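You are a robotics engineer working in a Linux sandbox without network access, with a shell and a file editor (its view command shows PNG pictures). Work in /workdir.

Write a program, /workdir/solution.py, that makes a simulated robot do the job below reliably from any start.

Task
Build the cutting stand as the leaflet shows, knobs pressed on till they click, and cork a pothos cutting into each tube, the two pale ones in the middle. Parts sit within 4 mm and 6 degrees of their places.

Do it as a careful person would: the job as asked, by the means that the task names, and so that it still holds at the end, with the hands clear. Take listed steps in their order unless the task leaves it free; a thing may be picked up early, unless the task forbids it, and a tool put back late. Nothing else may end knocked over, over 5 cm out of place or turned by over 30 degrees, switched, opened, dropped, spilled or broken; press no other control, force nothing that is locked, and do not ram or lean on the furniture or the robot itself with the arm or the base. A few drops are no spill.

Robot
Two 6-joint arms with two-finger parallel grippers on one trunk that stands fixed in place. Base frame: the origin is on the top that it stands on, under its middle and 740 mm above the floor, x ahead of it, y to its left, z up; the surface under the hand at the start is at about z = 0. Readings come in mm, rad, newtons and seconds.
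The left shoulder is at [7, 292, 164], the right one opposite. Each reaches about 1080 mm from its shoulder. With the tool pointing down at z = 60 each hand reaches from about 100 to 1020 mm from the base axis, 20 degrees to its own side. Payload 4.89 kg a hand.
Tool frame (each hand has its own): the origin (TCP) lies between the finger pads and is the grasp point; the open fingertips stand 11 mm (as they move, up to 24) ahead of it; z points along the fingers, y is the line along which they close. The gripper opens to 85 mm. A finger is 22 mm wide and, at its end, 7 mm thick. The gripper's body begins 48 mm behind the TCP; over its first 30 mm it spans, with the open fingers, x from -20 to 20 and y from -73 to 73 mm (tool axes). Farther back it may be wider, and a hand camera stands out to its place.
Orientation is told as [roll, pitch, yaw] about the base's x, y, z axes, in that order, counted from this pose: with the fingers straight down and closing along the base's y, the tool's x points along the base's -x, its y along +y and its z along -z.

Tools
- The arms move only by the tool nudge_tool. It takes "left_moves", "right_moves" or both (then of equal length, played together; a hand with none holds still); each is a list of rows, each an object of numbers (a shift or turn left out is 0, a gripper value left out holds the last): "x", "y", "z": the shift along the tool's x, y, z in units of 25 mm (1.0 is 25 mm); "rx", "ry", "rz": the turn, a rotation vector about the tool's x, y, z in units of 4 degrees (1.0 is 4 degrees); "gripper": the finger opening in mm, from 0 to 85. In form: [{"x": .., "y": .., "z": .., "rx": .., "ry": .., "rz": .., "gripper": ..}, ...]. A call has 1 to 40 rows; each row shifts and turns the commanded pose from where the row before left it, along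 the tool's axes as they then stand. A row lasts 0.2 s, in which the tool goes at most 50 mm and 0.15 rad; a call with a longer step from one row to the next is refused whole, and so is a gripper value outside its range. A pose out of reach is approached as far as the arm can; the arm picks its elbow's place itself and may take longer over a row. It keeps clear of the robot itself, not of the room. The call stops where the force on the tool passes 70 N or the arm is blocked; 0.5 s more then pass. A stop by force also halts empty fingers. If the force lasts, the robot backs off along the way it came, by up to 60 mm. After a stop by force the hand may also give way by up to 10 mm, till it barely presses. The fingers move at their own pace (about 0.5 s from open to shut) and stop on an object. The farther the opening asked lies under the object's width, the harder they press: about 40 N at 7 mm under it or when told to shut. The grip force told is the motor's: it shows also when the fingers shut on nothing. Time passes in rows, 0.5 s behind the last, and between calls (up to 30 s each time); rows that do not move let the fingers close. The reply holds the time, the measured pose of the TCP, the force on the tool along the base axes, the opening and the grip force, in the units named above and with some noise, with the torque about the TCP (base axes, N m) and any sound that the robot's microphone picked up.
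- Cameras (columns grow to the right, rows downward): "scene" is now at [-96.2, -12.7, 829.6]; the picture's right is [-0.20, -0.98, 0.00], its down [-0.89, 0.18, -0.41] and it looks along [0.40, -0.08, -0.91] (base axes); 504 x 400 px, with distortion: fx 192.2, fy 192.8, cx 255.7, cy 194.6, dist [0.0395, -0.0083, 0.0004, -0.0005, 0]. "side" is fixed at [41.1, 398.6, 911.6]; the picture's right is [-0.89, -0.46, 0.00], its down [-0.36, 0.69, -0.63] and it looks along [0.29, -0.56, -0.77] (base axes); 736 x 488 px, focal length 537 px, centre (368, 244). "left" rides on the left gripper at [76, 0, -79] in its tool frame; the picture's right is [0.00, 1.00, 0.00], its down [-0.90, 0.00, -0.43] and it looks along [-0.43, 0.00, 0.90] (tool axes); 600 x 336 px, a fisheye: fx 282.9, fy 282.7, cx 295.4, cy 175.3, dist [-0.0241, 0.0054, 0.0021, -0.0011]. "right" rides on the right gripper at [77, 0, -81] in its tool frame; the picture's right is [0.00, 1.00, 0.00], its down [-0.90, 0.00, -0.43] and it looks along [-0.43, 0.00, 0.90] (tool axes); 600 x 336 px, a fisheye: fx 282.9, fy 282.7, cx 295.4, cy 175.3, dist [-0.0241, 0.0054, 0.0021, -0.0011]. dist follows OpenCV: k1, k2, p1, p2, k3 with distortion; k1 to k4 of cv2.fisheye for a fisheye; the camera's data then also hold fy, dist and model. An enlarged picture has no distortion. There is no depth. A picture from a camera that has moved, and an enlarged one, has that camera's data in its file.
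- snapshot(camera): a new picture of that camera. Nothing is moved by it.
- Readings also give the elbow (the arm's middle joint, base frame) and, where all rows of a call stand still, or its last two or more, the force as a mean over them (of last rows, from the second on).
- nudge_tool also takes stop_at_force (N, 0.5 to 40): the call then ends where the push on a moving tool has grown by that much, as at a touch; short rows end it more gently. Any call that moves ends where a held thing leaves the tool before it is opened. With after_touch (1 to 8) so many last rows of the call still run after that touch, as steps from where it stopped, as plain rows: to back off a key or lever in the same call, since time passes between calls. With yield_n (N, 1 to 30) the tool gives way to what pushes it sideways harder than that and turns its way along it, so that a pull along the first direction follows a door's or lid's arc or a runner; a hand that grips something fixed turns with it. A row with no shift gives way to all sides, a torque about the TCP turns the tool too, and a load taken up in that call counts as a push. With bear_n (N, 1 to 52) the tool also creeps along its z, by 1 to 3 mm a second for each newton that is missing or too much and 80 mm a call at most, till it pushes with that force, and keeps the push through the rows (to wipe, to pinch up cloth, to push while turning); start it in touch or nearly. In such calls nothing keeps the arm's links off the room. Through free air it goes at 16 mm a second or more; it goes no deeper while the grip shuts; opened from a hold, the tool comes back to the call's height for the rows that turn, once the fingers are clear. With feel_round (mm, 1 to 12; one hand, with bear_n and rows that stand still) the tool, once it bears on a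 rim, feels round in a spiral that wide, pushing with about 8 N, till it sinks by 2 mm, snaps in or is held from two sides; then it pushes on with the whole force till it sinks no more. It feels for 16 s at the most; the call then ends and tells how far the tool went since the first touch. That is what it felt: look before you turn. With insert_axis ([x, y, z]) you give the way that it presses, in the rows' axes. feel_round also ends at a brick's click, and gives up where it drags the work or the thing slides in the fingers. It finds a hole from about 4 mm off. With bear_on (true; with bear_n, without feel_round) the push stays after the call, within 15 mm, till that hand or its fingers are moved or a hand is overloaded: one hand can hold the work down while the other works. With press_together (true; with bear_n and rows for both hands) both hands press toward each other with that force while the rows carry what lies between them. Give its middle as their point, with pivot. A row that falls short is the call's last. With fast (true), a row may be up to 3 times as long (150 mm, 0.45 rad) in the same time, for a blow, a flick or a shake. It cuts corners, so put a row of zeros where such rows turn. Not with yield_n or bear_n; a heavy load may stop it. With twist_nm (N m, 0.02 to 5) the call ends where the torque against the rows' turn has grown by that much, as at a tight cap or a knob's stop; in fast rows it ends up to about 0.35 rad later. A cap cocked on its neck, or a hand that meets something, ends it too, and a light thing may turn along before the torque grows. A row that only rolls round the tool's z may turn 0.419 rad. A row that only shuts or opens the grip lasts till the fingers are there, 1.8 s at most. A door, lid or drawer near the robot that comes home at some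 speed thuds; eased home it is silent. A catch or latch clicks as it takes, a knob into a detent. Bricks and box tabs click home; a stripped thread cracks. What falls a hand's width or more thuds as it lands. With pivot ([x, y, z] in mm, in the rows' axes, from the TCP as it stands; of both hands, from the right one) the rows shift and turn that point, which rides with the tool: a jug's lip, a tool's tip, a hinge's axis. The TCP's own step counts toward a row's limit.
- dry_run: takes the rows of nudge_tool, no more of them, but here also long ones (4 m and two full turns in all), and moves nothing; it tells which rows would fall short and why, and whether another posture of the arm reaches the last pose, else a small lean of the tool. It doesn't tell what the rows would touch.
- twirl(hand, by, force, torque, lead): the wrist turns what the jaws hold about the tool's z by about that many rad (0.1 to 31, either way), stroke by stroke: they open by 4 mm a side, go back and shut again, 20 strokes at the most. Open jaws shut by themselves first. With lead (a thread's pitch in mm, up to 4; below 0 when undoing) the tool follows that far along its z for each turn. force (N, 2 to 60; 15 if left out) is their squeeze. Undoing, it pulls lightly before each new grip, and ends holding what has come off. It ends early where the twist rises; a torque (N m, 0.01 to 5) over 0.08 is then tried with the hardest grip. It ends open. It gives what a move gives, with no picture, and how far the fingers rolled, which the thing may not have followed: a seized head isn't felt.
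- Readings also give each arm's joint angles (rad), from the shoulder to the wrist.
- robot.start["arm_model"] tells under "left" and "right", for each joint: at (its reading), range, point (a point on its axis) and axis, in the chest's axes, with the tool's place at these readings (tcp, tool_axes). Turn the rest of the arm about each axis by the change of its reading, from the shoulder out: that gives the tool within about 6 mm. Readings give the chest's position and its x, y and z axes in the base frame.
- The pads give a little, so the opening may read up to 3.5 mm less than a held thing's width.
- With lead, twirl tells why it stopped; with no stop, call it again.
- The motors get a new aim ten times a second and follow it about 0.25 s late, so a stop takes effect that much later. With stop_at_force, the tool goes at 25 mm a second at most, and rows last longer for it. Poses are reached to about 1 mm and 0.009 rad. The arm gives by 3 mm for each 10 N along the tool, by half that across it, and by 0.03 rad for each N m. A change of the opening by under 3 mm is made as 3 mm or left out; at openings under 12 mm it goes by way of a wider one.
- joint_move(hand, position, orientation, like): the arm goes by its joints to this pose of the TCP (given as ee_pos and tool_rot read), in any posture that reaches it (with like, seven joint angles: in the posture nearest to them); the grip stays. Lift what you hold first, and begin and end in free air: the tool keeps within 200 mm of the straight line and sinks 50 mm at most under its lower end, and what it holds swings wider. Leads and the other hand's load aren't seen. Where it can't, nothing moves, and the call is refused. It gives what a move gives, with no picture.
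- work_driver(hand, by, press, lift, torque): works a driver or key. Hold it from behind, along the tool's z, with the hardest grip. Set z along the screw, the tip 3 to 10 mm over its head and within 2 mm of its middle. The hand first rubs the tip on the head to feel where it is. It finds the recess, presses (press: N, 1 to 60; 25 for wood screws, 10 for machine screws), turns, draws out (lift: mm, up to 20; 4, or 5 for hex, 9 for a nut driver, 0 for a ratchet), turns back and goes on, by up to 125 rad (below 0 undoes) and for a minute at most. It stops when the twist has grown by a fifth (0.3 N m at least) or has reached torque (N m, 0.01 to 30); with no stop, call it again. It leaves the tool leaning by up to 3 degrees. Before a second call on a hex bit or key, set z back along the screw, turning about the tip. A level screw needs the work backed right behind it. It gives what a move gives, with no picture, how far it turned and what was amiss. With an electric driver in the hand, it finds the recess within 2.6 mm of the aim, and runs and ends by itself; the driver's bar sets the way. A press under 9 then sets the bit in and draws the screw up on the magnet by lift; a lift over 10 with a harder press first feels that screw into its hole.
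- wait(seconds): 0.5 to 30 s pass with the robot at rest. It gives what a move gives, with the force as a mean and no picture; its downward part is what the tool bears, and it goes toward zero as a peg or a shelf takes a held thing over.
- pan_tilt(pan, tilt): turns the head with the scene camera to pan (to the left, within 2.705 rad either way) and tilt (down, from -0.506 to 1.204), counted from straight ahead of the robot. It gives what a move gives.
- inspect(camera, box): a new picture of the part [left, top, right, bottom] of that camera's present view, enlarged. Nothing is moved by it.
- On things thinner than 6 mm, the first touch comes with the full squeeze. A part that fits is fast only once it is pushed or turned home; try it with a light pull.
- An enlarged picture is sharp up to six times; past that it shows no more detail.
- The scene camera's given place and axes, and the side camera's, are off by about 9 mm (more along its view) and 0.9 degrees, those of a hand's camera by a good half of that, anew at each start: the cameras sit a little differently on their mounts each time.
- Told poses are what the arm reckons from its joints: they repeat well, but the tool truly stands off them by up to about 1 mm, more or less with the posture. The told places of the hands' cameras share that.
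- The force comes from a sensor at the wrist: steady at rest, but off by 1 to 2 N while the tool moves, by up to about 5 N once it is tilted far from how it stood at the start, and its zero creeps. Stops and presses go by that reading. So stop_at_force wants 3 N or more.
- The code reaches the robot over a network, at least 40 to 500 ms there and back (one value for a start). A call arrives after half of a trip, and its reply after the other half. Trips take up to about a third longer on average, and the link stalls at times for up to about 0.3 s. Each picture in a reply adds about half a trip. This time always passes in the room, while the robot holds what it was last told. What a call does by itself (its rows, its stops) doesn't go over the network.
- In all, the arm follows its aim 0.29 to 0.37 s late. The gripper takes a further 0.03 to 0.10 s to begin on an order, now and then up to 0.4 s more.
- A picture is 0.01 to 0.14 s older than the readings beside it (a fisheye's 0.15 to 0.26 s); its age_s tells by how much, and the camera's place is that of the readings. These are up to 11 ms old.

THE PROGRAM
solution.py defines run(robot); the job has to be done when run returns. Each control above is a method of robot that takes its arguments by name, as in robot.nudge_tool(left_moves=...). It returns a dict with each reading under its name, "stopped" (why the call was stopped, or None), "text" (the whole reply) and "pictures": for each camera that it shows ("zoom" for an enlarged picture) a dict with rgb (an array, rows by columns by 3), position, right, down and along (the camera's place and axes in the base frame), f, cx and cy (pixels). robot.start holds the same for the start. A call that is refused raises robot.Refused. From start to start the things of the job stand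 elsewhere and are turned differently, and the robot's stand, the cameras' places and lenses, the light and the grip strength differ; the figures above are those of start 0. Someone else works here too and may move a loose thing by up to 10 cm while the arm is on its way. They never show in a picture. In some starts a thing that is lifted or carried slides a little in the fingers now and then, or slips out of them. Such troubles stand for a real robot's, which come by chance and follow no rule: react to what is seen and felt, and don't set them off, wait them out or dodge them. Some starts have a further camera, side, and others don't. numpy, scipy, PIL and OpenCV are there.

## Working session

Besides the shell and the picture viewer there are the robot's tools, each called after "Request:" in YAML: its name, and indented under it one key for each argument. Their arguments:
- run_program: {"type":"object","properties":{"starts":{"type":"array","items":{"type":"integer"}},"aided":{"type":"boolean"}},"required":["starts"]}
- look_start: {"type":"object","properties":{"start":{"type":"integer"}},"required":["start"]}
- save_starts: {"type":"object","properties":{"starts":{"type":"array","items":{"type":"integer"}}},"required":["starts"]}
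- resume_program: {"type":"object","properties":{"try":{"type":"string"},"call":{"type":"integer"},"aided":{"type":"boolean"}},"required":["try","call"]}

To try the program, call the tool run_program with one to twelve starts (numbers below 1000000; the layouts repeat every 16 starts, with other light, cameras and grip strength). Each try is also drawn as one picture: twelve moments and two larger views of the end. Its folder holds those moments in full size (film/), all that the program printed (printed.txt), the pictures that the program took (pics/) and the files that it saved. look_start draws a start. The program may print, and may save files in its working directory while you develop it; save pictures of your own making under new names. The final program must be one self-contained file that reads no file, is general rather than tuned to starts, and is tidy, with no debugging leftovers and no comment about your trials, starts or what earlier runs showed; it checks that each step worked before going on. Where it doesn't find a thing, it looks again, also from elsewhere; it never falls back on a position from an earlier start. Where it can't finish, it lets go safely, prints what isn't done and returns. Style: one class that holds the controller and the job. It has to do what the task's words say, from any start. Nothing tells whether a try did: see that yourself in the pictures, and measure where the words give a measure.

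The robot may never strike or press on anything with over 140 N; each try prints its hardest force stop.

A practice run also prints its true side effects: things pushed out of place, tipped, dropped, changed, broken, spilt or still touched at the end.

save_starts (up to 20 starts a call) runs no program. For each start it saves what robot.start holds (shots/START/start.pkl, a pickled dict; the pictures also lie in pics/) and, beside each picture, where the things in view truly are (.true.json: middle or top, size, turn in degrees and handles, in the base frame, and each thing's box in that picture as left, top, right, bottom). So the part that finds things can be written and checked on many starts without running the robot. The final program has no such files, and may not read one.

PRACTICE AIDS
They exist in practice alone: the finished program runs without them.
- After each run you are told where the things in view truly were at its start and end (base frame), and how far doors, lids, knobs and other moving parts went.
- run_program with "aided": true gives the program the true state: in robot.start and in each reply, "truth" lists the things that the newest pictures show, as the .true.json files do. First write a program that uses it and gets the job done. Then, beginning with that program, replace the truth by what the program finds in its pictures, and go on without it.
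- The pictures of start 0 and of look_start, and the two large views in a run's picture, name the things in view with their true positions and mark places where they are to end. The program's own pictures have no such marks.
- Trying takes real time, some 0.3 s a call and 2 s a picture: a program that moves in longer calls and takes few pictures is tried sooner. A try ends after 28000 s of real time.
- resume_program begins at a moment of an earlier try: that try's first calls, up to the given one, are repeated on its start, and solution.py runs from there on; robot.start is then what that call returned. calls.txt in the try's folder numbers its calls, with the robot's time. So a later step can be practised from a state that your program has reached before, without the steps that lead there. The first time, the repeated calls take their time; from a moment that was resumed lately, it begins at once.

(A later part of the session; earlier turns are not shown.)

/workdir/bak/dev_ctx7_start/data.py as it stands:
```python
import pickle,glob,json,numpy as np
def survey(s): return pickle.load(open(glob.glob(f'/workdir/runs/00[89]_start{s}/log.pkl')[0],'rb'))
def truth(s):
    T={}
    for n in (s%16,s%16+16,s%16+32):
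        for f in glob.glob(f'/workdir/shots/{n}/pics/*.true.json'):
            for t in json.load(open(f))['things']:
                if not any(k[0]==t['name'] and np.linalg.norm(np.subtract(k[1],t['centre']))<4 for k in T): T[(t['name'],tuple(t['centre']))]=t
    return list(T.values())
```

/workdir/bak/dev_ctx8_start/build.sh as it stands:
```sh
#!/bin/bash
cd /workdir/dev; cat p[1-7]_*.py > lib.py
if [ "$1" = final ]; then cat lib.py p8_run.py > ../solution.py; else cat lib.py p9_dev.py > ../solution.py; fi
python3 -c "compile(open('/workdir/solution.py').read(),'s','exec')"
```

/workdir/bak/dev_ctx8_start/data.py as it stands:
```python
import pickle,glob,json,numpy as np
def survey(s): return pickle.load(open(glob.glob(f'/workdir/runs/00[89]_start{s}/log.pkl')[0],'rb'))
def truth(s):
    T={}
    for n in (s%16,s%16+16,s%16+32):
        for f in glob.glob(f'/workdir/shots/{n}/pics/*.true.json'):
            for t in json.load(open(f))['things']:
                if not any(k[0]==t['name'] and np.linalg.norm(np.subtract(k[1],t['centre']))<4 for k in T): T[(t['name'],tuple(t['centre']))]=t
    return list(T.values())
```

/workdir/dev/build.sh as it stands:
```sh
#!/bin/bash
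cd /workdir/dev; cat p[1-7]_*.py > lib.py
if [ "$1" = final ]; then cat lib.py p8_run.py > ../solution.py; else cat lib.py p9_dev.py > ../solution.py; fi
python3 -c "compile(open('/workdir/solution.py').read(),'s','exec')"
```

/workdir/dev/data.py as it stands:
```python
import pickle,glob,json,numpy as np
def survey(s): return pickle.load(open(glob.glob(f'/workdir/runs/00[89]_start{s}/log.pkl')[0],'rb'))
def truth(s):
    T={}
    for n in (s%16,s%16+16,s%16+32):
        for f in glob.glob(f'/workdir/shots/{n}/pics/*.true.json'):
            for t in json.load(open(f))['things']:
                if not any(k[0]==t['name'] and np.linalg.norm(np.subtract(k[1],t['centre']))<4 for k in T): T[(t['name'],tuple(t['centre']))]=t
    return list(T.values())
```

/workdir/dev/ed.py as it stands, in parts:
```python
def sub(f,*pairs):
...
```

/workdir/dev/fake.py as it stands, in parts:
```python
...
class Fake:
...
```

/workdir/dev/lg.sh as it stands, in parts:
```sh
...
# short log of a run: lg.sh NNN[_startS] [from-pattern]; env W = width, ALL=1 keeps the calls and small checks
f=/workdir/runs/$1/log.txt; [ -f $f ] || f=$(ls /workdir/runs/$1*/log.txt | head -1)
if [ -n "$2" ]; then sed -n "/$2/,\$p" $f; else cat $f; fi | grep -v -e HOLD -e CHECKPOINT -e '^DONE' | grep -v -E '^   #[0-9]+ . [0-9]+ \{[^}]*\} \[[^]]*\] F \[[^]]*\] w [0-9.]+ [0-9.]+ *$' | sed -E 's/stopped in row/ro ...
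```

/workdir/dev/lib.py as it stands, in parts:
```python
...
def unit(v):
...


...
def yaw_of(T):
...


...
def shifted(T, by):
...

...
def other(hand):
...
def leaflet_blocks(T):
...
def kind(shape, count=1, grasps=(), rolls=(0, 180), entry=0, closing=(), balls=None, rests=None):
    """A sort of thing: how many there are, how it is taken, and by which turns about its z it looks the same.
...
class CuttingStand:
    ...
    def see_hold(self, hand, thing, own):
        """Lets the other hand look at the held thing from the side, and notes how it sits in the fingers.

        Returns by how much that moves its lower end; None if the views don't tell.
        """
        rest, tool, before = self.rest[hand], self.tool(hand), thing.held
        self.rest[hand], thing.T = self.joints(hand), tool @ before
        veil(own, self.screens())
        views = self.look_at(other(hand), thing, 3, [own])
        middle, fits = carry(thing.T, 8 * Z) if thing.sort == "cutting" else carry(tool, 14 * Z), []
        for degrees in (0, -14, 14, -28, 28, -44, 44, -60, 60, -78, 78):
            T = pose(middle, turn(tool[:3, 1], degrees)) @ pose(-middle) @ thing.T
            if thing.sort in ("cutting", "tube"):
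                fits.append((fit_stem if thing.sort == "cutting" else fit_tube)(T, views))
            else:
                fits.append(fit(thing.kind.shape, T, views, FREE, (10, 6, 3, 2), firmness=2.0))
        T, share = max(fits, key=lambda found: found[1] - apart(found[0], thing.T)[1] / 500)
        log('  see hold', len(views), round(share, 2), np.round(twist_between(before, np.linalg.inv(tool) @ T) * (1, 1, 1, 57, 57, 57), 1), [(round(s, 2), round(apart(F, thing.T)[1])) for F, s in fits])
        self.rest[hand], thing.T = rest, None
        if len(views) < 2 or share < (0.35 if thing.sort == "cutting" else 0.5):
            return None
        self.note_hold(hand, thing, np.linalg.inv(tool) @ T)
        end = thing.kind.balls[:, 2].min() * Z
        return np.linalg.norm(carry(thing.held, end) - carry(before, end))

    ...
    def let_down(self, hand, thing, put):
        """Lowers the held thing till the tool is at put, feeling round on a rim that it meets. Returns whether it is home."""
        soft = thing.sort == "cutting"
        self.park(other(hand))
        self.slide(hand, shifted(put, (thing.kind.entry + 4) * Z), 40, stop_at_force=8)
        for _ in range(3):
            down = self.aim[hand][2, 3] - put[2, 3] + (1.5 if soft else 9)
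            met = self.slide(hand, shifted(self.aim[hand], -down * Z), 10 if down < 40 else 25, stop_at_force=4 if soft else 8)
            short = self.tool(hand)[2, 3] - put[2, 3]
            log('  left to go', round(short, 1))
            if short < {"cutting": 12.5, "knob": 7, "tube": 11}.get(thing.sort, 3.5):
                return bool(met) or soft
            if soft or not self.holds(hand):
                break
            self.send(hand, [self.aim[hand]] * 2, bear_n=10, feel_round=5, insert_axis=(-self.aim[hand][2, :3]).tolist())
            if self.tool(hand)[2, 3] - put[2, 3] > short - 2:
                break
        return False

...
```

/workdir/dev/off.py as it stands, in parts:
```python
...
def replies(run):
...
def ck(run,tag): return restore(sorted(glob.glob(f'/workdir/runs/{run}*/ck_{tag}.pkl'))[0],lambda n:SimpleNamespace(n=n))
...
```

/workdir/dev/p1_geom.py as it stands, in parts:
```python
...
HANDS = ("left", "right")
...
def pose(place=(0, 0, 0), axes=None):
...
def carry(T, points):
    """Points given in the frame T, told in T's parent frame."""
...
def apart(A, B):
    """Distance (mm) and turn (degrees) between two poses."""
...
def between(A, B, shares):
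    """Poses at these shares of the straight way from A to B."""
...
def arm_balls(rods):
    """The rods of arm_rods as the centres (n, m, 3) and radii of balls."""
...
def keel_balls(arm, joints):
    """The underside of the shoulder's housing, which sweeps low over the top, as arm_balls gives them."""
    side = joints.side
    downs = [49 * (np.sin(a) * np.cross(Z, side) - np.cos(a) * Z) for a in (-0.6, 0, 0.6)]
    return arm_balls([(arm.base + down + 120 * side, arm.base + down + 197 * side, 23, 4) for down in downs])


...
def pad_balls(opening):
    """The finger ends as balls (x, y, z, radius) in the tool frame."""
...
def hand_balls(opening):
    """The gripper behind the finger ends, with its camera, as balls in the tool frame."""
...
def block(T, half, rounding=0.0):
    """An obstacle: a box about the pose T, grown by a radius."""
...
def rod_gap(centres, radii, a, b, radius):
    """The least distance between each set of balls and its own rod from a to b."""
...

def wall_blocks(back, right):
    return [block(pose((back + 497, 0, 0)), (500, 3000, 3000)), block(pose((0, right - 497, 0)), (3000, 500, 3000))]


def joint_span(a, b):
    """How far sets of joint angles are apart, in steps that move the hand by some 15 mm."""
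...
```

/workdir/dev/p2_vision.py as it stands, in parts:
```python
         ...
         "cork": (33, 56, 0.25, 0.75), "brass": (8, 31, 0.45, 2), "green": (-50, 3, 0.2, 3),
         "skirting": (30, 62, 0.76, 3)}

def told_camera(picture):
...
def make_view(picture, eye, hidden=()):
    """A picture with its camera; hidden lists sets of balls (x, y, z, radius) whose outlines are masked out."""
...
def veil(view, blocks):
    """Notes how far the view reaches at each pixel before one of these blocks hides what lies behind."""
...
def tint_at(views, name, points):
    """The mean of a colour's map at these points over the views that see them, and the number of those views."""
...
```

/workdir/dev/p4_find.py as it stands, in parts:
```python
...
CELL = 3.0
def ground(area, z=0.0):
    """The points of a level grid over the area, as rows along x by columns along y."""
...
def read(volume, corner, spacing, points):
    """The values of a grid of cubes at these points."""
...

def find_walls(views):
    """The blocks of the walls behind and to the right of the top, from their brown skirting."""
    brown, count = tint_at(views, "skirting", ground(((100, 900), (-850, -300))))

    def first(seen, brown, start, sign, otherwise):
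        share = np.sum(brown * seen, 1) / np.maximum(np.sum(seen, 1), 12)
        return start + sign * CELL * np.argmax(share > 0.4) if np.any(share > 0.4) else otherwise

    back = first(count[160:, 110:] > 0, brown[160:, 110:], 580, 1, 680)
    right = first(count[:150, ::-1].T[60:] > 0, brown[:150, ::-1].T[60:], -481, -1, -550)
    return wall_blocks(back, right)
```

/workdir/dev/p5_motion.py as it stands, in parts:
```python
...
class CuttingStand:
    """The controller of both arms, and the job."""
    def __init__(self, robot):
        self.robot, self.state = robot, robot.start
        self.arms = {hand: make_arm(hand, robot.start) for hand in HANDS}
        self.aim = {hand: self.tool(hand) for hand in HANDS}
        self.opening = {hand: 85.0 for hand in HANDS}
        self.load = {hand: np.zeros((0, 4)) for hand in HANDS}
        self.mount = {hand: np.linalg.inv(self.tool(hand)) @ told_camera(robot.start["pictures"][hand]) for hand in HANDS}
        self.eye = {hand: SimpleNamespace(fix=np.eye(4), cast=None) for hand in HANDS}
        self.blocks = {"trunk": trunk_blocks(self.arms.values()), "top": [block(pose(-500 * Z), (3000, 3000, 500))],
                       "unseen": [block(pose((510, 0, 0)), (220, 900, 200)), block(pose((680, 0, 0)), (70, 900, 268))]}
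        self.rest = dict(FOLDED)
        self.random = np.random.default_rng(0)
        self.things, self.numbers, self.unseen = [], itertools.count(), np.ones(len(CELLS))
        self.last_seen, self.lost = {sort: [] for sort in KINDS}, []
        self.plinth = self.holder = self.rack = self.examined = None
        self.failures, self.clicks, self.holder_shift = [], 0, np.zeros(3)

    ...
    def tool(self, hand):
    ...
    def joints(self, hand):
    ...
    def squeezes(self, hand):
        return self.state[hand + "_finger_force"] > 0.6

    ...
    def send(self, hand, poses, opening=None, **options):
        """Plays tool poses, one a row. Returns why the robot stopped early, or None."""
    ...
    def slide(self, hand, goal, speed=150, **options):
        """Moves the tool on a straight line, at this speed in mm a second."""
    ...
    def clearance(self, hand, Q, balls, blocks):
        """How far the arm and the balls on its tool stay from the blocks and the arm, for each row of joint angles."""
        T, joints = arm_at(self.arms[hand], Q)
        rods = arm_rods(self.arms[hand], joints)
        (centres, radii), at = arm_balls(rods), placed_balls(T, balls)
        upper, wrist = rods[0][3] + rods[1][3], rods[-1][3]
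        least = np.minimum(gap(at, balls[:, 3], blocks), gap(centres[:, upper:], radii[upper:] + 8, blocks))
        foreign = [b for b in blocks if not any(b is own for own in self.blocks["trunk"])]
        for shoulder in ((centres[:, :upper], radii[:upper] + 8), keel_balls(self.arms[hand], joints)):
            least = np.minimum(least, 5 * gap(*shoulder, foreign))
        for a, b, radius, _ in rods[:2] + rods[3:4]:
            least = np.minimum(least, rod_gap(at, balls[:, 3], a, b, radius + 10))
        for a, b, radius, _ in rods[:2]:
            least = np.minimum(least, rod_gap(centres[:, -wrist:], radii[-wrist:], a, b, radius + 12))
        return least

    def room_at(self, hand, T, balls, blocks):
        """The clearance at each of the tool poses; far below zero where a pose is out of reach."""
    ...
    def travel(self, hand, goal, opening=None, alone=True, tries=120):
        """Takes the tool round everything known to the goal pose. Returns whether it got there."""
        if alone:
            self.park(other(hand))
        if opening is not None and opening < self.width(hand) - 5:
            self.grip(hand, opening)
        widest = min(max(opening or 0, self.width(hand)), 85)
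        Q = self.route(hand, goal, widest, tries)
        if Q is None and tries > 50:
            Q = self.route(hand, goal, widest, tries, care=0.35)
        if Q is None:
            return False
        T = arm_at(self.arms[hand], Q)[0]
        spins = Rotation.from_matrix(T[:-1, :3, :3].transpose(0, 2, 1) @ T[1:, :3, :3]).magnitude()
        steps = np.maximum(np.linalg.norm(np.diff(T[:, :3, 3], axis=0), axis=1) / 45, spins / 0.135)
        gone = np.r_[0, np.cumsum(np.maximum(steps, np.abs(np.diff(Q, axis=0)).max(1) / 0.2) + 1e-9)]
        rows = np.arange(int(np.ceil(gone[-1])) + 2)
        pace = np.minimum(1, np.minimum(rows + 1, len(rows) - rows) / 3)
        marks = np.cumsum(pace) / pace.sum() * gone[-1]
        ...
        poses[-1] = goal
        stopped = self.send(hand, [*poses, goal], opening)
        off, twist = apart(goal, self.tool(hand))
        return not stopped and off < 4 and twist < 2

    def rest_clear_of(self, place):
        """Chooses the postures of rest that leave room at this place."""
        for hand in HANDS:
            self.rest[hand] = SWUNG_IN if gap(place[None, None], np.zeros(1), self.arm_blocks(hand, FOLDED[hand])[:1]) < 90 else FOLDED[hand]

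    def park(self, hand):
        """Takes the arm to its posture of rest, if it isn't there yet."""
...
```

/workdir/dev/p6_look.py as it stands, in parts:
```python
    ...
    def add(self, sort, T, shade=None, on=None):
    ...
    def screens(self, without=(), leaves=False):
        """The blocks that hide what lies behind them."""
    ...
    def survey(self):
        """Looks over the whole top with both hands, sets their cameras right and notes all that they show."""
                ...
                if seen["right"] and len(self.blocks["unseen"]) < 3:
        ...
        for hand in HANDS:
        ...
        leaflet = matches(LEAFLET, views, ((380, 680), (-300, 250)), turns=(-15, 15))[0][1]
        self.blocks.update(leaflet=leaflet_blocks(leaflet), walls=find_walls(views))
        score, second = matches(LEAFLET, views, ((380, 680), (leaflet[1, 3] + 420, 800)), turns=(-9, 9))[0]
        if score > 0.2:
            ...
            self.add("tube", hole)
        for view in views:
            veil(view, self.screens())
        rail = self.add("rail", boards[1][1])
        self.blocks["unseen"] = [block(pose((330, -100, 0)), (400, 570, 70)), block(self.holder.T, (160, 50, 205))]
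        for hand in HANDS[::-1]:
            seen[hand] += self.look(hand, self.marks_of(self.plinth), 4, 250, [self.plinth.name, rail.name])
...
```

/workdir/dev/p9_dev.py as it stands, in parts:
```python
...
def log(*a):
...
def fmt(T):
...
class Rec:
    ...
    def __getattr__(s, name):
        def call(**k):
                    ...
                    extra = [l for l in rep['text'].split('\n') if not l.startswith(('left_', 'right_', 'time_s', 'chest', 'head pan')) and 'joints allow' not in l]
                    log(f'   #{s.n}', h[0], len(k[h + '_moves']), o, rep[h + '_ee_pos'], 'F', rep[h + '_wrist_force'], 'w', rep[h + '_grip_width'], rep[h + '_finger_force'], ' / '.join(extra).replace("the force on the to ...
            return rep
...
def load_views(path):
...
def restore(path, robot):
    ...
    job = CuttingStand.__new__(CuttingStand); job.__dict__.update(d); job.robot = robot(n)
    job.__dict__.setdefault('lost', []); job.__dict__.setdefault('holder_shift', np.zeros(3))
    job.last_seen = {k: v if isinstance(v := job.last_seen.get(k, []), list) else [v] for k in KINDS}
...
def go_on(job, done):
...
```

View /workdir/v/a.png

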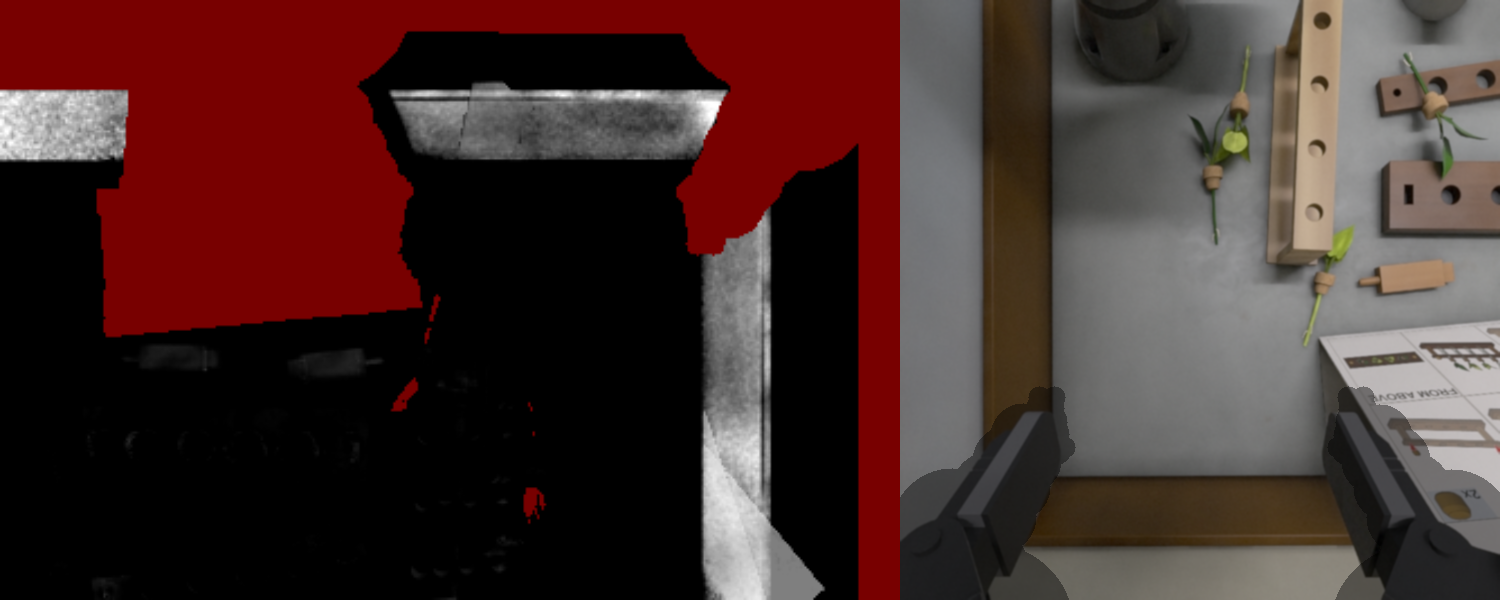

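```bash
cd /workdir && cp -r dev bak/dev_ctx9_start
cat > /tmp/e.py <<'E'
exec(open('/workdir/dev/ed.py').read())
sub('p2_vision.py',('"skirting": (30, 62, 0.76, 3)','"skirting": (28, 64, 0.42, 3)'))
sub('p1_geom.py',('''    downs = [49 * (np.sin(a) * np.cross(Z, side) - np.cos(a) * Z) for a in (-0.6, 0, 0.6)]
    return arm_balls([(arm.base + down + 120 * side, arm.base + down + 197 * side, 23, 4) for down in downs])''',
'''    ribs = [(49, a, 120, 197) for a in (-0.6, 0, 0.6)] + [(67, a, 95, 148) for a in (-0.9, 0.9)]
    ribs = [(arm.base + out * (np.sin(a) * np.cross(Z, side) - np.cos(a) * Z), first, last) for out, a, first, last in ribs]
    return arm_balls([(start + first * side, start + last * side, 23, 4) for start, first, last in ribs])'''),
('''def wall_blocks(back, right):
''','''def wall_blocks(back=675, right=-540):
    """The walls behind and to the right of the top; as near as they may be, where they aren't known."""
'''))
sub('p5_motion.py',('''                       "unseen": [block(pose((510, 0, 0))''','''                       "walls": wall_blocks(),
                       "unseen": [block(pose((510, 0, 0))'''),
('self.failures, self.clicks, self.holder_shift = [], 0, np.zeros(3)','self.failures, self.bumps, self.clicks, self.holder_shift = [], {hand: [] for hand in HANDS}, 0, np.zeros(3)'),
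('''            least = np.minimum(least, rod_gap(centres[:, -wrist:], radii[-wrist:], a, b, radius + 12))
''','''            least = np.minimum(least, rod_gap(centres[:, -wrist:], radii[-wrist:], a, b, radius + 12))
        for bump in self.bumps[hand]:
            least = np.minimum(least, 10 * joint_span(Q, bump) - 50)
'''),
('''        stopped = self.send(hand, [*poses, goal], opening)
        off, twist = apart(goal, self.tool(hand))
''','''        stopped = self.send(hand, [*poses, goal], opening)
        if stopped and "left the tool" not in stopped:
            log('  BUMP', hand, stopped)
            self.bumps[hand].append(self.joints(hand))
            gone = joint_span(Q, self.joints(hand)).argmin()
            self.send(hand, T[max(gone - 12, 0):gone][::-2])
        off, twist = apart(goal, self.tool(hand))
'''))
sub('p6_look.py',('''        self.blocks.update(leaflet=leaflet_blocks(leaflet), walls=find_walls(views))
''','''        self.blocks["leaflet"] = leaflet_blocks(leaflet)
'''),
('''        for view in views:
            veil(view, self.screens())
        rail = self.add("rail", boards[1][1])
''','''        for view in views:
            veil(view, self.screens())
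        self.blocks["walls"] = find_walls(views, leaflet[0, 3] + 240)
        rail = self.add("rail", boards[1][1])
'''))
between('p4_find.py','def find_walls','@@@' ,'') if 0 else None
s=open('/workdir/dev/p4_find.py').read()
s=s[:s.index('def find_walls')]+'''def find_walls(views, farthest):
    """The blocks of the walls behind and to the right of the top, from their brown skirting."""
    brown, count = tint_at(views, "skirting", ground(((100, 900), (-850, 500))))

    def first(seen, brown, start, step):
        band = np.sum(brown * seen, 1) > 0.4 * np.maximum(np.sum(seen, 1), 12)
        return start + step * np.argmax(band)

    back = first(count[180:, 110:] > 0, brown[180:, 110:], 640, CELL)
    right = first(count[:150, 110::-1].T > 0, brown[:150, 110::-1].T, -520, -CELL)
    return wall_blocks(min(back, farthest), min(right, -535))
'''
open('/workdir/dev/p4_find.py','w').write(s)
sub('p9_dev.py',("job.__dict__.setdefault('lost', []);","job.__dict__.setdefault('bumps', {h: [] for h in HANDS}); job.__dict__.setdefault('lost', []);"))
E
python3 /tmp/e.py && dev/build.sh && cat > /tmp/a.py <<'E'
exec(open('/workdir/dev/off.py').read())
from fake import Fake
def finger_mask(pic,mount,opening):
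    T=told_camera(pic)@np.linalg.inv(mount); b=np.vstack([pad_balls(opening),hand_balls(opening)[7:]])
    return np.column_stack([carry(T,b[:,:3]),b[:,3]+6])
out=[]
for run in sorted(glob.glob('/workdir/runs/03[1-4]_*')):
    name=run.split('/')[-1]; job=ck(name,'stock'); V=load_views(run+'/views_survey.pkl')
    V=[v for v in V if v.told[2,3]>370]
    w=find_walls(V,2000); o=job.blocks['walls']
    out.append((name[-7:],int(w[0][0][0,3]-497),int(w[1][0][1,3]+497),int(job.blocks['leaflet'][2][0][0,3]-95+240)))
print(out); out=[]
W=pickle.load(open('/workdir/dev/worlds.pkl','rb'))
for s in range(16):
    job=CuttingStand(Fake(s)); V=[make_view(l['pic'],job.eye[l['hand']],[finger_mask(l['pic'],l['mount'],85)]) for l in survey(s)]
    B=W[s]['blocks']
    for v in V: veil(v,B['leaflet']+B.get('other kit',[]))
    w=find_walls(V,2000); out.append((s,int(w[0][0][0,3]-497),int(w[1][0][1,3]+497),int(B['leaflet'][2][0][0,3]-95+240)))
print(out)
E
python3 /tmp/a.py
```

```text
[('_start0', 739, -688, 781), ('_start1', 736, -685, 775), ('_start2', 736, -688, 775), ('_start0', 736, -691, 778), ('_start1', 736, -685, 775), ('start15', 736, -688, 775), ('_start1', 736, -685, 775), ('start12', 736, -688, 784), ('_start3', 739, -586, 781), ('_start8', 736, -688, 775), ('start12', 736, -688, 784), ('start20', 736, -586, 754), ('start29', 739, -688, 772), ('start30', 685, -538, 712)]
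[(0, 736, -691, 778), (1, 733, -685, 775), (2, 739, -691, 775), (3, 739, -592, 781), (4, 754, -595, 754), (5, 739, -583, 751), (6, 739, -697, 775), (7, 745, -586, 769), (8, 739, -685, 775), (9, 682, -634, 727), (10, 739, -682, 766), (11, 733, -541, 772), (12, 733, -691, 784), (13, 733, -688, 772), (14, 685, -535, 712), (15, 739, -685, 772)]
```

```bash
cd /workdir && sed -i 's/leaflet\[0, 3\] + 240/leaflet[0, 3] + 205/' dev/p6_look.py && dev/build.sh && cat > /tmp/a.py <<'E'
exec(open('/workdir/dev/off.py').read())
W=pickle.load(open('/workdir/dev/worlds.pkl','rb'))
for s in W:
    B=W[s]['blocks']; B['walls']=wall_blocks(min(B['walls'][0][0][0,3]-497,B['leaflet'][2][0][0,3]-95+205),B['walls'][1][0][1,3]+497)
pickle.dump(W,open('/workdir/dev/worlds.pkl','wb'))
import re
for run in sorted(glob.glob('/workdir/runs/03[2-4]_*')):
    name=run.split('/')[-1]; R=replies(name); D={e[0]:e for e in R}; L=open(run+'/log.txt').read().split('\n'); job=ck(name,'stock')
    for i,l in enumerate(L):
        m=re.match(r"   #(\d+) (.) \d+ \{'stop_at_force': 4\}",l)
        if m and 'left to go' in L[i+1]:
            n=int(m.group(1)); h='left' if m.group(2)=='l' else 'right'; job.state=D[n][3]; T=job.tool(h)
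            F=np.array(D[n][3][h+'_wrist_force'])-D[n-1][3][h+'_wrist_force']
            a=unit(T[:3,2]*(1,1,0)); tk=[x for x in L[max(i-12,0):i] if 'track' in x][-1:]; sh=[x for x in L[max(i-8,0):i] if 'see hold' in x][-1:]
            print(name[2:],n,h[0],'ltg',L[i+1].split()[-1],'S' if D[n][3]['stopped'] else '-','Fz %.1f ahead %.1f y %.1f'%(F[2],F@a,F@T[:3,1]),'g',D[n][3][h+'_finger_force'],'tz %.2f'%T[2,2],re.sub(' +',' ',tk[0][13:] if tk else ''),'|',re.sub(' +',' ',sh[0][11:].split('] [')[0] if sh else ''))
E
python3 /tmp/a.py
```

```text
2_start0 306 l ltg 6.0 S Fz 1.0 ahead 0.7 y 0.7 g 2.6 tz -0.37 7 0.54 [-0.15 -0.02 0.19] | 3 0.65 [-0.2 -0. 0.5 0.1 0.2 -0.3
2_start0 335 r ltg 4.6 S Fz 0.5 ahead 0.1 y 0.2 g 3.0 tz -0.37 7 0.53 [-0.11 0.01 0.16] | 3 0.75 [-0.1 0.2 0.2 -0.1 0.1 0.2
2_start0 384 l ltg 5.6 S Fz -0.7 ahead -0.0 y 0.2 g 3.9 tz -0.46 7 0.67 [ 0.7 0.23 -0.21] | 3 0.74 [ 0.1 0.2 -0.2 -0.3 0.6 0.5
2_start0 425 r ltg 3.8 S Fz 1.1 ahead -0.5 y 0.2 g 2.0 tz -0.38 7 0.76 [-0.06 0. -0.15] | 3 0.52 [ 0. -0.1 -0.1 0. -0.4 -0. 
2_start1 556 l ltg 6.5 S Fz 0.8 ahead -0.1 y -0.2 g 2.5 tz -0.37 21 0.61 [ 0.01 -0.02 -0.05] | 3 0.84 [ 0.3 0.1 -0.8 0. 0.5 -0. 
2_start1 632 r ltg 4.3 S Fz -1.1 ahead -0.3 y 0.0 g 5.2 tz -0.47 21 0.62 [-0.12 0.02 -0.1 ] | 3 0.85 [ 0. 0.6 -0. 0. -0.3 -0. 
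2_start15 327 l ltg 4.1 S Fz -1.9 ahead -0.1 y 0.6 g 1.9 tz -0.20 7 0.73 [-0.15 0.04 -0.22] | 3 0.72 [-0.1 1. -0.5 0. -0.2 0.2
2_start15 387 r ltg 4.8 S Fz -1.7 ahead -0.3 y 0.8 g 2.6 tz -0.37 7 0.62 [-0.17 -0.01 0.11] | 3 0.83 [ 0.1 -0.1 -0.2 -0.2 0.2 0.4
2_start15 449 r ltg 7.1 S Fz 0.1 ahead 0.2 y -0.7 g 3.1 tz -0.47 7 0.76 [-0.11 -0.19 -0.17] | 3 0.66 [-0.3 -0.2 0.5 0.2 -0.6 -0.4
2_start15 604 r ltg -2.3 - Fz 2.1 ahead 0.2 y 0.5 g 2.3 tz -0.69 7 0.63 [-0.09 -0.04 0.15] | 3 0.65 [-0. -0.4 0. -0.3 -0.8 0.3
3_start1 378 r ltg 4.3 S Fz -0.6 ahead 0.5 y -0.1 g 22.8 tz -0.37 7 0.68 [-0.03 -0.01 0.07] | 3 0.85 [ 0. -0. -0.1 -0. -0.1 0. 
3_start1 410 r ltg -1.9 - Fz 0.8 ahead 0.3 y 0.0 g 3.8 tz -0.38 7 0.55 [ 0.01 0.01 -0.05] | 3 0.82 [-0.1 0.1 0.3 -0.1 -0.1 0.2
3_start1 540 l ltg -1.8 - Fz 3.4 ahead -0.0 y -0.6 g 2.3 tz -0.17 7 0.74 [ 0.04 -0.02 -0.06] | 3 0.82 [ 0.1 0.5 -0.5 0.1 0.7 -0.4
3_start1 571 r ltg 4.6 S Fz -0.4 ahead 0.3 y -0.2 g 4.0 tz -0.37 7 0.74 [-0.13 -0. -0.25] | 3 0.53 [-0. 0.9 0.1 -0.2 -0.2 0.4
3_start3 286 l ltg 5.3 S Fz -1.0 ahead -0.1 y -0.1 g 31.1 tz -0.48 7 0.62 [ 0.18 0.14 -0.28] | 3 0.83 [-0.1 -1. 0.2 0.1 -0.4 -0.1
3_start3 315 r ltg 5.2 S Fz -0.9 ahead -0.7 y -0.0 g 2.9 tz -0.38 7 0.47 [-0.15 -0.04 0.36] | 3 0.79 [-0.3 -0.4 0.6 0.1 -0.5 -0.3
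3_start3 343 r ltg -1.0 - Fz 2.6 ahead -0.2 y -0.2 g 2.8 tz -0.37 7 0.55 [-0.28 -0.04 0.27] | 3 0.82 [-0.1 -0.2 0.3 0.1 -0.2 -0.2
3_start3 397 r ltg -1.1 - Fz 0.2 ahead 0.2 y 0.2 g 1.9 tz -0.18 7 0.87 [-0.14 -0.03 -0.26] | 3 0.59 [ 0.1 -0. 0.5 -0. 0.3 -0.2
3_start8 394 r ltg 3.9 S Fz 0.5 ahead 0.1 y -0.0 g 2.5 tz -0.44 7 0.76 [-0.22 -0.06 0.43] | 3 0.78 [ 0.3 0.6 -0.5 -0.6 1.7 1.1
3_start8 422 r ltg 5.0 S Fz 1.0 ahead 0.6 y 0.1 g 3.3 tz -0.21 7 -1.0 [0. 0. 0.] | 3 0.78 [-0. 0.7 0.2 -0.2 0.1 0.7
3_start8 450 r ltg 2.3 S Fz -0.8 ahead -0.1 y 0.2 g 4.1 tz -0.38 7 0.67 [-0.5 -0. -0.53] | 3 0.78 [-0.3 -0.3 0.7 0. -0.8 -0.1
3_start8 478 r ltg -0.3 - Fz 0.1 ahead 0.1 y -0.1 g 0.0 tz -0.47 7 0.7 [-0.27 -0.01 -0.09] | 3 0.74 [ 0.2 -0.3 -0.3 -0.1 0.1 0.2
4_start12 279 r ltg 4.3 S Fz -0.7 ahead -0.2 y -0.1 g 17.9 tz -0.44 7 0.91 [ 0.12 -0.02 -0.32] | 3 0.85 [ 0.1 0.8 -0.2 -0.1 1.4 0.2
4_start12 308 r ltg 2.4 S Fz -1.5 ahead 0.1 y -0.4 g 1.1 tz -0.38 7 0.32 [-0.18 0.04 0.48] | 3 0.77 [ 0.3 0.4 -0.6 -0.1 0.1 0.2
4_start12 427 r ltg 4.5 S Fz 1.9 ahead -0.0 y -0.1 g 0.7 tz -0.36 7 -1.0 [0. 0. 0.] | 3 0.82 [-0. 0.4 0. 0.1 0.5 -0.1
4_start12 456 r ltg 5.5 S Fz 2.5 ahead -0.2 y 0.3 g 1.7 tz -0.38 7 0.94 [ 0.13 -0.01 0.06] | 3 0.84 [-0.3 1. 0.8 -0.1 -0.6 0.2
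4_start20 540 l ltg 5.7 S Fz 0.4 ahead -0.4 y -0.3 g 1.8 tz -0.38 7 0.52 [-0.34 -0.02 0.39] | 3 0.76 [-0.1 0.5 0.2 -0. -0.7 0.1
4_start20 569 l ltg 5.0 S Fz -1.6 ahead 0.5 y -0.9 g 2.6 tz -0.36 7 0.46 [-0.23 0.01 -0.13] | 3 0.81 [ 0. -0.4 -0.1 0. 0.5 -0.1
4_start20 599 r ltg 3.2 S Fz 2.0 ahead -0.2 y -0.0 g 1.8 tz -0.21 7 0.82 [ 0.2 -0.05 -0.34] | 3 0.7 [-0. -0.4 0.1 0.1 0.1 -0.3
4_start20 632 r ltg 3.9 S Fz 0.2 ahead -0.5 y 0.2 g 0.2 tz -0.47 7 0.53 [ 0.12 -0.01 0.07] | 3 0.71 [-0.3 0.5 0.6 -0.2 -0. 0.3
4_start29 393 r ltg 6.2 S Fz 1.3 ahead -0.4 y 0.2 g 1.9 tz -0.47 7 0.63 [-0.2 -0.09 0.36] | 3 0.77 [-0.3 -1.2 0.5 0.1 -0.3 -0.3
4_start29 422 r ltg 5.4 S Fz 0.8 ahead 0.4 y -0.4 g 1.8 tz -0.22 7 -1.0 [0. 0. 0.] | 3 0.83 [-0.2 -0.9 1. 0. -0.8 -0.1
4_start29 451 r ltg 4.9 S Fz 2.0 ahead -0.1 y -0.1 g 1.6 tz -0.24 7 -1.0 [0. 0. 0.] | 3 0.72 [-0.3 -0.7 1.3 0.1 -1.4 -0.5
4_start29 481 l ltg 9.1 S Fz 0.5 ahead -0.4 y 0.1 g 1.7 tz -0.48 7 0.41 [-0.49 0.07 -0.57] | 3 0.73 [-0.3 -0.2 0.6 0. -0.6 -0.1
4_start30 298 r ltg 4.9 S Fz 1.1 ahead 0.3 y 0.2 g 2.7 tz -0.45 7 0.59 [-0.09 0.03 0.27] | 3 0.84 [ 0.6 1. -1.2 0. 1.3 -0. 
4_start30 386 l ltg 2.0 S Fz -1.4 ahead -0.5 y 0.1 g 2.2 tz -0.37 7 0.74 [-0.16 -0.03 -0.11] | 3 0.51 [ 0.3 -0. 0.7 -0.1 -0. -0.3
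4_start30 451 l ltg 3.3 S Fz -1.5 ahead -0.7 y -0.2 g 3.0 tz -0.35 7 0.61 [-0.27 -0.04 0.29] | 3 0.85 [ 0.2 -0.4 -0.5 0.3 1.6 -0.7
4_start30 482 l ltg 4.0 S Fz 0.8 ahead -1.6 y 0.5 g 2.3 tz -0.37 7 0.7 [-0.1 -0.02 0.05] | 2 0.5 [-0.1 0.5 0.3 0. -0.1 -0. 
```

```bash
cd /workdir && grep CHECKP runs/034_start29/log.txt | tail -3; cat > dev/script.py <<'E'
job=restore('/workdir/runs/034_start29/ck_s11.pkl', lambda n: Rec(robot,n))
def let_down(hand,thing,put):
    job.park(other(hand))
    job.slide(hand, shifted(put, (thing.kind.entry + 4) * Z), 40, stop_at_force=8)
    a=unit(put[:3,2]*(1,1,0)); b=np.cross(Z,a); log('EXP a',a,'put',fmt(put),'cork',fmt(put@thing.held))
    def at(off,h):
        job.send(hand,[shifted(put,off+h*Z)]*4)
        return np.array(job.state[hand+'_wrist_force'])
    job.slide(hand, shifted(put, 18 * Z), 25)
    def probe(u,v,low):
        off=u*a+v*b; F0=at(off,17); out=[]
        for h in np.arange(15,low-0.1,-1.0):
            F=at(off,h)-F0; d=job.tool(hand)[:3,3]-put[:3,3]
            out.append('%.1f:(%.1f %.1f %.1f)'%(d[2],F@a,F@b,F[2]))
            if np.linalg.norm(F)>2.0: break
        log('EXP',u,v,'at %.1f %.1f'%(d@a,d@b),'g',job.state[hand+'_finger_force'],' '.join(out)); at(off,17)
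    for u,v in ((0,0),(-1.5,0),(1.5,0),(0,-1.5),(0,1.5),(-3,0),(3,0),(0,-3),(0,3),(-4.5,0),(4.5,0),(0,-4.5),(0,4.5),(0,0)): probe(u,v,9)
    raise SystemExit
job.let_down=let_down
try: go_on(job,12)
except SystemExit: pass
E
sed -i 's/go_on(job,12)/go_on(job,12)/' dev/script.py; python3 - <<'E'
import re
s=open('/workdir/runs/034_start29/log.txt').read()
print(re.findall(r'STEP \d+|CHECKPOINT \w+ call \d+',s)[-8:])
E
```

```text
CHECKPOINT s10 call 425 t 1081.8
CHECKPOINT s11 call 454 t 1160.0
CHECKPOINT s12 call 484 t 1245.4
['STEP 9', 'CHECKPOINT s9 call 396', 'STEP 10', 'CHECKPOINT s10 call 425', 'STEP 11', 'CHECKPOINT s11 call 454', 'STEP 12', 'CHECKPOINT s12 call 484']
```

Request:
resume_program:
  try: "034_start29"
  call: 454
  aided: true

```text
start 29: the program ran to its end; ended at 1482 s after 160 calls; force stops 0; side effects: cs cutting0 is still touched; picture: runs/035_start29/film.png
truly, at the start (base frame, mm): stand plinth middle [372.0, -70.0, 14.0], turned -92.0 degrees; wooden upright middle [475.0, 84.0, 9.0], turned 100.0 degrees; wooden upright middle [477.0, -167.0, 9.0], turned -84.0 degrees; tube rail middle [155.0, -49.0, 8.0], turned -93.0 degrees; glass tube middle [291.0, 235.0, 79.0], turned 81.0 degrees; glass tube middle [346.0, 226.0, 79.0], turned 81.0 degrees; glass tube middle [402.0, 218.0, 79.0], turned 81.0 degrees; glass tube middle [457.0, 210.0, 79.0], turned 81.0 degrees; dark pothos cutting middle [278.0, -260.0, 14.0], turned 1.0 degrees; pale pothos cutting middle [299.0, -220.0, 12.0], turned -157.0 degrees; pale pothos cutting middle [533.0, -478.0, 12.0], turned 140.0 degrees; dark pothos cutting middle [297.0, -124.0, 28.0], turned -140.0 degrees; brass knob middle [110.0, 194.0, 12.0], turned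 -125.0 degrees; brass knob middle [193.0, 187.0, 12.0], turned -117.0 degrees; board stack leaflet middle [628.0, 510.0, 133.0], turned -90.0 degrees; cutting stand leaflet middle [627.0, -45.0, 133.0], turned -89.0 degrees
truly, at the end (base frame, mm): stand plinth middle [372.0, -70.0, 14.0], turned -92.0 degrees; wooden upright middle [367.0, -225.0, 76.0], turned -92.0 degrees; wooden upright middle [378.0, 85.0, 76.0], turned 88.0 degrees; tube rail middle [372.0, -70.0, 121.0], turned -92.0 degrees; glass tube middle [375.0, 29.0, 83.0], turned 58.0 degrees; glass tube middle [374.0, -36.0, 83.0], turned 58.0 degrees; glass tube middle [372.0, -103.0, 83.0], turned 58.0 degrees; glass tube middle [368.0, -169.0, 83.0], turned 58.0 degrees; dark pothos cutting middle [371.0, -168.0, 180.0], turned -88.0 degrees; pale pothos cutting middle [374.0, -107.0, 154.0], turned -64.0 degrees; pale pothos cutting middle [376.0, -41.0, 154.0], turned -64.0 degrees; dark pothos cutting middle [375.0, 29.0, 159.0], turned -87.0 degrees; brass knob middle [367.0, -225.0, 140.0], turned -157.0 degrees; brass knob middle [378.0, 85.0, 140.0], turned -106.0 degrees; cutting holder middle [460.0, -347.0, 51.0], turned -97.0 degrees; cutting stand leaflet middle [627.0, -45.0, 133.0], turned -89.0 degrees
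```

```bash
cd /workdir && grep -E "EXP|track|see hold" runs/035_start29/log.txt | cut -c1-260; grep -E "track|see hold|left to" runs/034_start29/log.txt | tail -3 | cut -c1-100
```

```text
  track rail 7 0.18 [-0.6   0.02 -0.57]
  track rail 7 0.32 [-0.43  0.11 -0.36]
  see hold 3 0.54 [-0.3 -0.1  0.6 -0.  -0.5  0. ] [(0.54, 0), (0.14, 14), (0.14, 14), (0.01, 28), (0.02, 28), (0.01, 44), (0.02, 44), (0.01, 60), (0.12, 60), (0.01, 78), (0.08, 78)]
EXP a [ 0.97394583  0.22678078 -0.        ] put (357.9 -171.5 167.9|z 0.86 0.20 -0.48|yaw -166.9) cork (370.3 -168.7 155.0|z 0.00 0.00 1.00|yaw -166.9)
EXP 0 0 at 0.5 -0.6 g 1.4 15.1:(-0.4 0.2 -0.6) 14.2:(-0.1 0.6 -0.3) 13.3:(-0.6 0.4 -0.8) 12.2:(-0.6 0.0 -1.0) 11.1:(-0.7 0.2 -1.1) 10.0:(-0.5 0.3 -0.8) 8.8:(0.0 0.5 -0.5)
EXP -1.5 0 at -0.5 -0.9 g 1.8 15.0:(0.4 -0.4 0.2) 14.0:(0.1 -1.0 -0.2) 13.0:(0.2 -0.8 -0.3) 11.9:(0.6 0.2 0.0) 11.0:(0.5 0.3 -0.5) 10.0:(0.2 -0.1 0.1) 8.7:(0.1 -0.2 -0.4)
EXP 1.5 0 at 2.5 -0.3 g 2.1 14.7:(0.0 -0.4 0.2) 13.8:(0.2 0.1 -0.1) 12.7:(-0.7 0.6 0.2) 12.0:(0.0 0.5 1.4) 11.1:(-0.4 0.5 1.6) 9.9:(0.1 0.5 1.5) 9.2:(0.1 0.2 1.6)
EXP 0 -1.5 at 1.0 -1.9 g 1.6 14.2:(0.2 -0.4 0.5) 13.1:(0.3 -0.4 1.1) 12.1:(-0.2 -0.1 0.9) 11.2:(0.3 -0.2 1.0) 9.9:(-0.2 -0.3 0.8) 9.2:(0.7 0.0 2.0)
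EXP 0 1.5 at 1.0 0.5 g 2.0 14.1:(-0.4 -0.4 0.6) 13.0:(-0.4 -0.0 1.4) 12.1:(-0.5 0.5 0.8) 10.9:(-0.3 -0.0 0.2) 9.9:(-0.4 0.1 0.5) 9.2:(-0.1 -0.4 1.8) 8.1:(-0.6 -0.1 2.2)
EXP -3 0 at -1.7 -0.2 g 1.0 14.2:(-0.3 -0.3 0.4) 13.0:(-0.2 -0.1 0.9) 12.0:(-1.0 -0.2 0.7) 10.9:(-0.4 0.2 1.1) 9.9:(-0.3 0.2 1.5) 8.8:(-0.5 0.1 1.3) 7.8:(0.2 -0.3 0.9)
EXP 3 0 at 4.0 -0.8 g 1.7 13.6:(0.1 -0.5 0.4) 12.6:(0.6 0.5 0.1) 11.8:(0.5 0.1 1.1) 10.7:(0.5 -0.1 0.7) 9.4:(1.2 0.2 0.2) 8.4:(0.0 0.2 0.1) 7.9:(0.1 0.2 1.7)
EXP 0 -3 at 1.6 -3.4 g 0.9 13.4:(-0.3 0.7 0.7) 12.3:(-0.7 0.2 0.4) 11.3:(-0.4 0.3 0.1) 10.2:(0.0 0.2 0.1) 9.0:(-0.4 0.5 0.0) 8.1:(-0.9 0.6 0.6) 7.6:(-0.2 0.4 2.5)
EXP 0 3 at -0.0 3.3 g 1.9 14.9:(0.1 -0.2 0.3) 13.8:(-0.2 -0.1 0.1) 12.9:(-1.0 0.1 0.9) 11.9:(-0.1 0.5 0.7) 10.8:(-0.4 0.3 0.9) 9.7:(-0.7 -0.0 1.2) 8.5:(-0.7 0.5 1.1)
EXP -4.5 0 at -4.3 -0.5 g 1.4 14.7:(-0.5 -0.3 0.0) 13.7:(-0.4 -0.0 0.8) 12.8:(-0.5 -0.6 0.5) 11.5:(-0.7 -0.4 0.3) 10.7:(-0.8 -0.6 0.3) 9.6:(-0.2 0.1 0.5) 8.4:(0.1 0.1 0.6)
EXP 4.5 0 at 4.7 -0.3 g 1.9 14.7:(-0.2 0.5 -1.3) 13.4:(-0.4 0.2 -0.7) 12.2:(-0.2 0.3 -0.7) 11.4:(0.0 0.5 -0.2) 10.2:(-0.1 0.6 -0.5) 8.9:(-0.3 0.5 -0.3) 8.1:(-0.6 1.0 0.2)
EXP 0 -4.5 at -0.0 -4.7 g 1.1 13.9:(-0.0 1.1 0.0) 12.9:(0.2 0.6 0.2) 12.8:(-0.1 0.8 0.3) 10.9:(0.2 0.9 0.4) 10.1:(0.0 0.5 0.2) 8.9:(-0.1 0.6 -0.8) 7.8:(0.4 1.0 -0.6)
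EXP 0 4.5 at 0.4 4.5 g 1.5 13.9:(-0.0 -0.2 0.3) 12.8:(0.9 -0.1 0.5) 11.8:(0.6 -0.0 1.0) 10.9:(0.2 -0.1 0.2) 9.8:(0.1 0.3 0.7) 8.6:(-0.3 0.4 1.1) 7.6:(0.3 0.2 1.4)
EXP 0 0 at 0.4 0.1 g 1.7 13.7:(0.9 0.9 -0.4) 12.5:(0.6 1.1 0.2) 11.8:(-0.0 0.8 -0.2) 10.6:(0.4 1.2 -0.2) 9.5:(0.7 0.9 -0.4) 8.4:(0.8 0.6 -0.1) 7.6:(0.8 0.7 0.2)
  track rail 7 0.41 [-0.49  0.07 -0.57]
  see hold 3 0.73 [-0.3 -0.2  0.6  0.  -0.6 -0.1] [(0.73, 1), (0.2, 9), (0.07, 14), (0.01, 28), (0.0
  left to go 9.1
```

```bash
cd /workdir && cat > /tmp/a.py <<'E'
exec(open('/workdir/dev/off.py').read())
for run in sorted(glob.glob('/workdir/runs/03[2-4]_*')):
    name=run.split('/')[-1]; R=replies(name); out=[]
    P={}
    for e in R:
        for t in e[3].get('truth',[]):
            if t['name'] in('stand plinth','tube rail'): P[t['name']]=t
    ups=[t for e in R[::-1] for t in e[3].get('truth',[]) if 'knob' in t['name'] and t['centre'][2]>130][:12]
    C=np.unique([t['centre'] for t in ups],axis=0); C=C[np.argsort(C[:,1])][[0,-1]]; yaw=np.degrees(np.arctan2(*(C[1]-C[0])[1::-1]))
    for tag in ('stock','s1','s2','s4','s6','s8','s9','s10','s11','s12'):
        try: T=ck(name,tag).plinth.T
        except IndexError: continue
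        out.append('%.1f,%.1f,%.1f'%(*(T[:2,3]-C.mean(0)[:2]),(yaw_of(T)-yaw+90)%180-90))
    print(name[2:],' '.join(out))
E
python3 /tmp/a.py; grep -E "track|STEP" runs/034_start29/log.txt | tr '\n' ' ' | sed 's/  */ /g'
```

```text
2_start0 0.1,-1.0,0.1 0.2,-1.0,0.0 0.2,-1.0,0.0 0.1,-1.1,0.1 0.2,-1.3,0.2 0.2,-1.3,0.2 0.0,-1.3,0.4 -0.1,-1.3,0.6 0.6,-1.1,0.4 0.5,-1.1,0.2
2_start1 -1.1,0.0,-0.1 -1.1,0.1,-0.2 -1.5,0.7,-0.1 -1.4,0.8,-0.3 -1.5,0.8,0.0 -2.1,0.8,-0.1 -2.1,0.8,-0.1 -2.1,0.8,-0.1 -2.1,0.8,-0.1 -2.2,0.8,-0.2
2_start15 0.7,-0.6,0.2 0.4,-0.6,0.0 0.4,-0.6,0.0 0.3,-0.8,0.2 0.4,-1.0,0.3 0.8,-0.8,0.0 0.7,-0.8,-0.2 0.1,-0.8,0.4 0.0,-1.0,0.2 -0.7,-1.1,0.2
3_start1 -0.7,0.0,0.1 -1.3,0.5,0.1 -1.3,0.5,0.1 -1.4,0.4,0.2 -1.6,0.6,0.3 -1.7,0.6,0.2 -1.7,0.6,0.3 -1.7,0.6,0.2 -1.6,0.6,0.2 -1.8,0.6,-0.1
3_start12 -0.3,-0.1,0.0 -0.5,-0.4,-0.2 -0.5,-0.4,-0.2 -0.7,-0.6,-0.0 -0.8,-0.7,-0.1
3_start3 0.1,0.5,0.1 0.1,0.5,0.1 0.1,0.5,0.1 0.3,0.4,0.4 0.1,0.5,0.3 -0.0,0.4,0.2 0.1,0.5,-0.0 0.1,0.5,-0.0 -0.2,0.5,0.2 -0.3,0.5,-0.0
3_start8 -0.1,-0.3,0.1 -0.1,-0.2,0.1 -0.1,-0.3,0.1 0.1,-0.4,0.2 0.2,-0.5,-0.0 0.1,-0.5,-0.1 -0.1,-0.6,0.4 -0.1,-0.6,0.4 -0.6,-0.6,-0.2 -0.9,-0.6,-0.3
4_start12 -0.4,-0.2,-0.0 -0.4,-0.2,-0.3 -0.4,-0.2,-0.3 -0.9,-0.5,0.1 -0.9,-0.5,-0.1 -1.0,-0.6,-0.1 -0.9,-0.6,-0.4 -0.9,-0.6,-0.4 -0.1,0.1,-0.0 0.0,0.0,0.0
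4_start20 -0.9,0.9,0.2 -0.6,0.9,0.2 -0.6,0.9,0.2 -0.9,1.1,0.2 -1.0,1.1,0.2 -1.4,1.2,0.2 -1.7,1.2,0.6 -1.7,1.2,0.6 -1.5,1.1,0.2 -1.4,1.1,0.3
4_start29 0.6,1.3,0.1 0.6,1.0,0.1 0.6,1.0,0.1 0.6,0.9,0.1 1.4,0.7,0.1 1.7,0.6,0.2 1.5,0.6,0.6 1.5,0.6,0.6 1.5,0.6,0.6 1.5,0.6,0.6
4_start30 -0.0,-1.0,0.0 -0.1,-1.4,-0.2 -0.1,-1.4,-0.2 -0.0,-1.3,-0.4 -0.2,-1.2,-0.2 -0.0,-1.3,-0.2 -0.1,-1.2,0.1 -0.3,-1.3,0.0 -0.5,-1.3,0.3 -0.7,-1.3,0.0
STEP 0 track plinth 2 0.81 [-0.05 -0.17 0.1 ] STEP 1 track plinth 2 0.78 [-0.03 -0.07 -0.1 ] STEP 2 track plinth 2 -1.0 [0. 0. 0.] STEP 3 track rail 7 0.47 [ 0.17 0.03 -0.02] STEP 4 track rail 7 0.85 [ 0.08 -0.12 -0.04] STEP 5 track rail 7 0.79 [ 0.41 -0.11 0.27] STEP 6 track rail 7 0.9 [ 0.29 -0.12 -0.21] STEP 7 track rail 7 0.82 [ 0.13 0.07 -0.07] STEP 8 track rail 7 0.89 [ 0.19 -0.11 0.2 ] STEP 9 track rail 7 0.63 [-0.2 -0.09 0.36] STEP 10 track rail 7 -1.0 [0. 0. 0.] STEP 11 track rail 7 -1.0 [0. 0. 0.] STEP 12 track rail 7 0.41 [-0.49 0.07 -0.57] 
```

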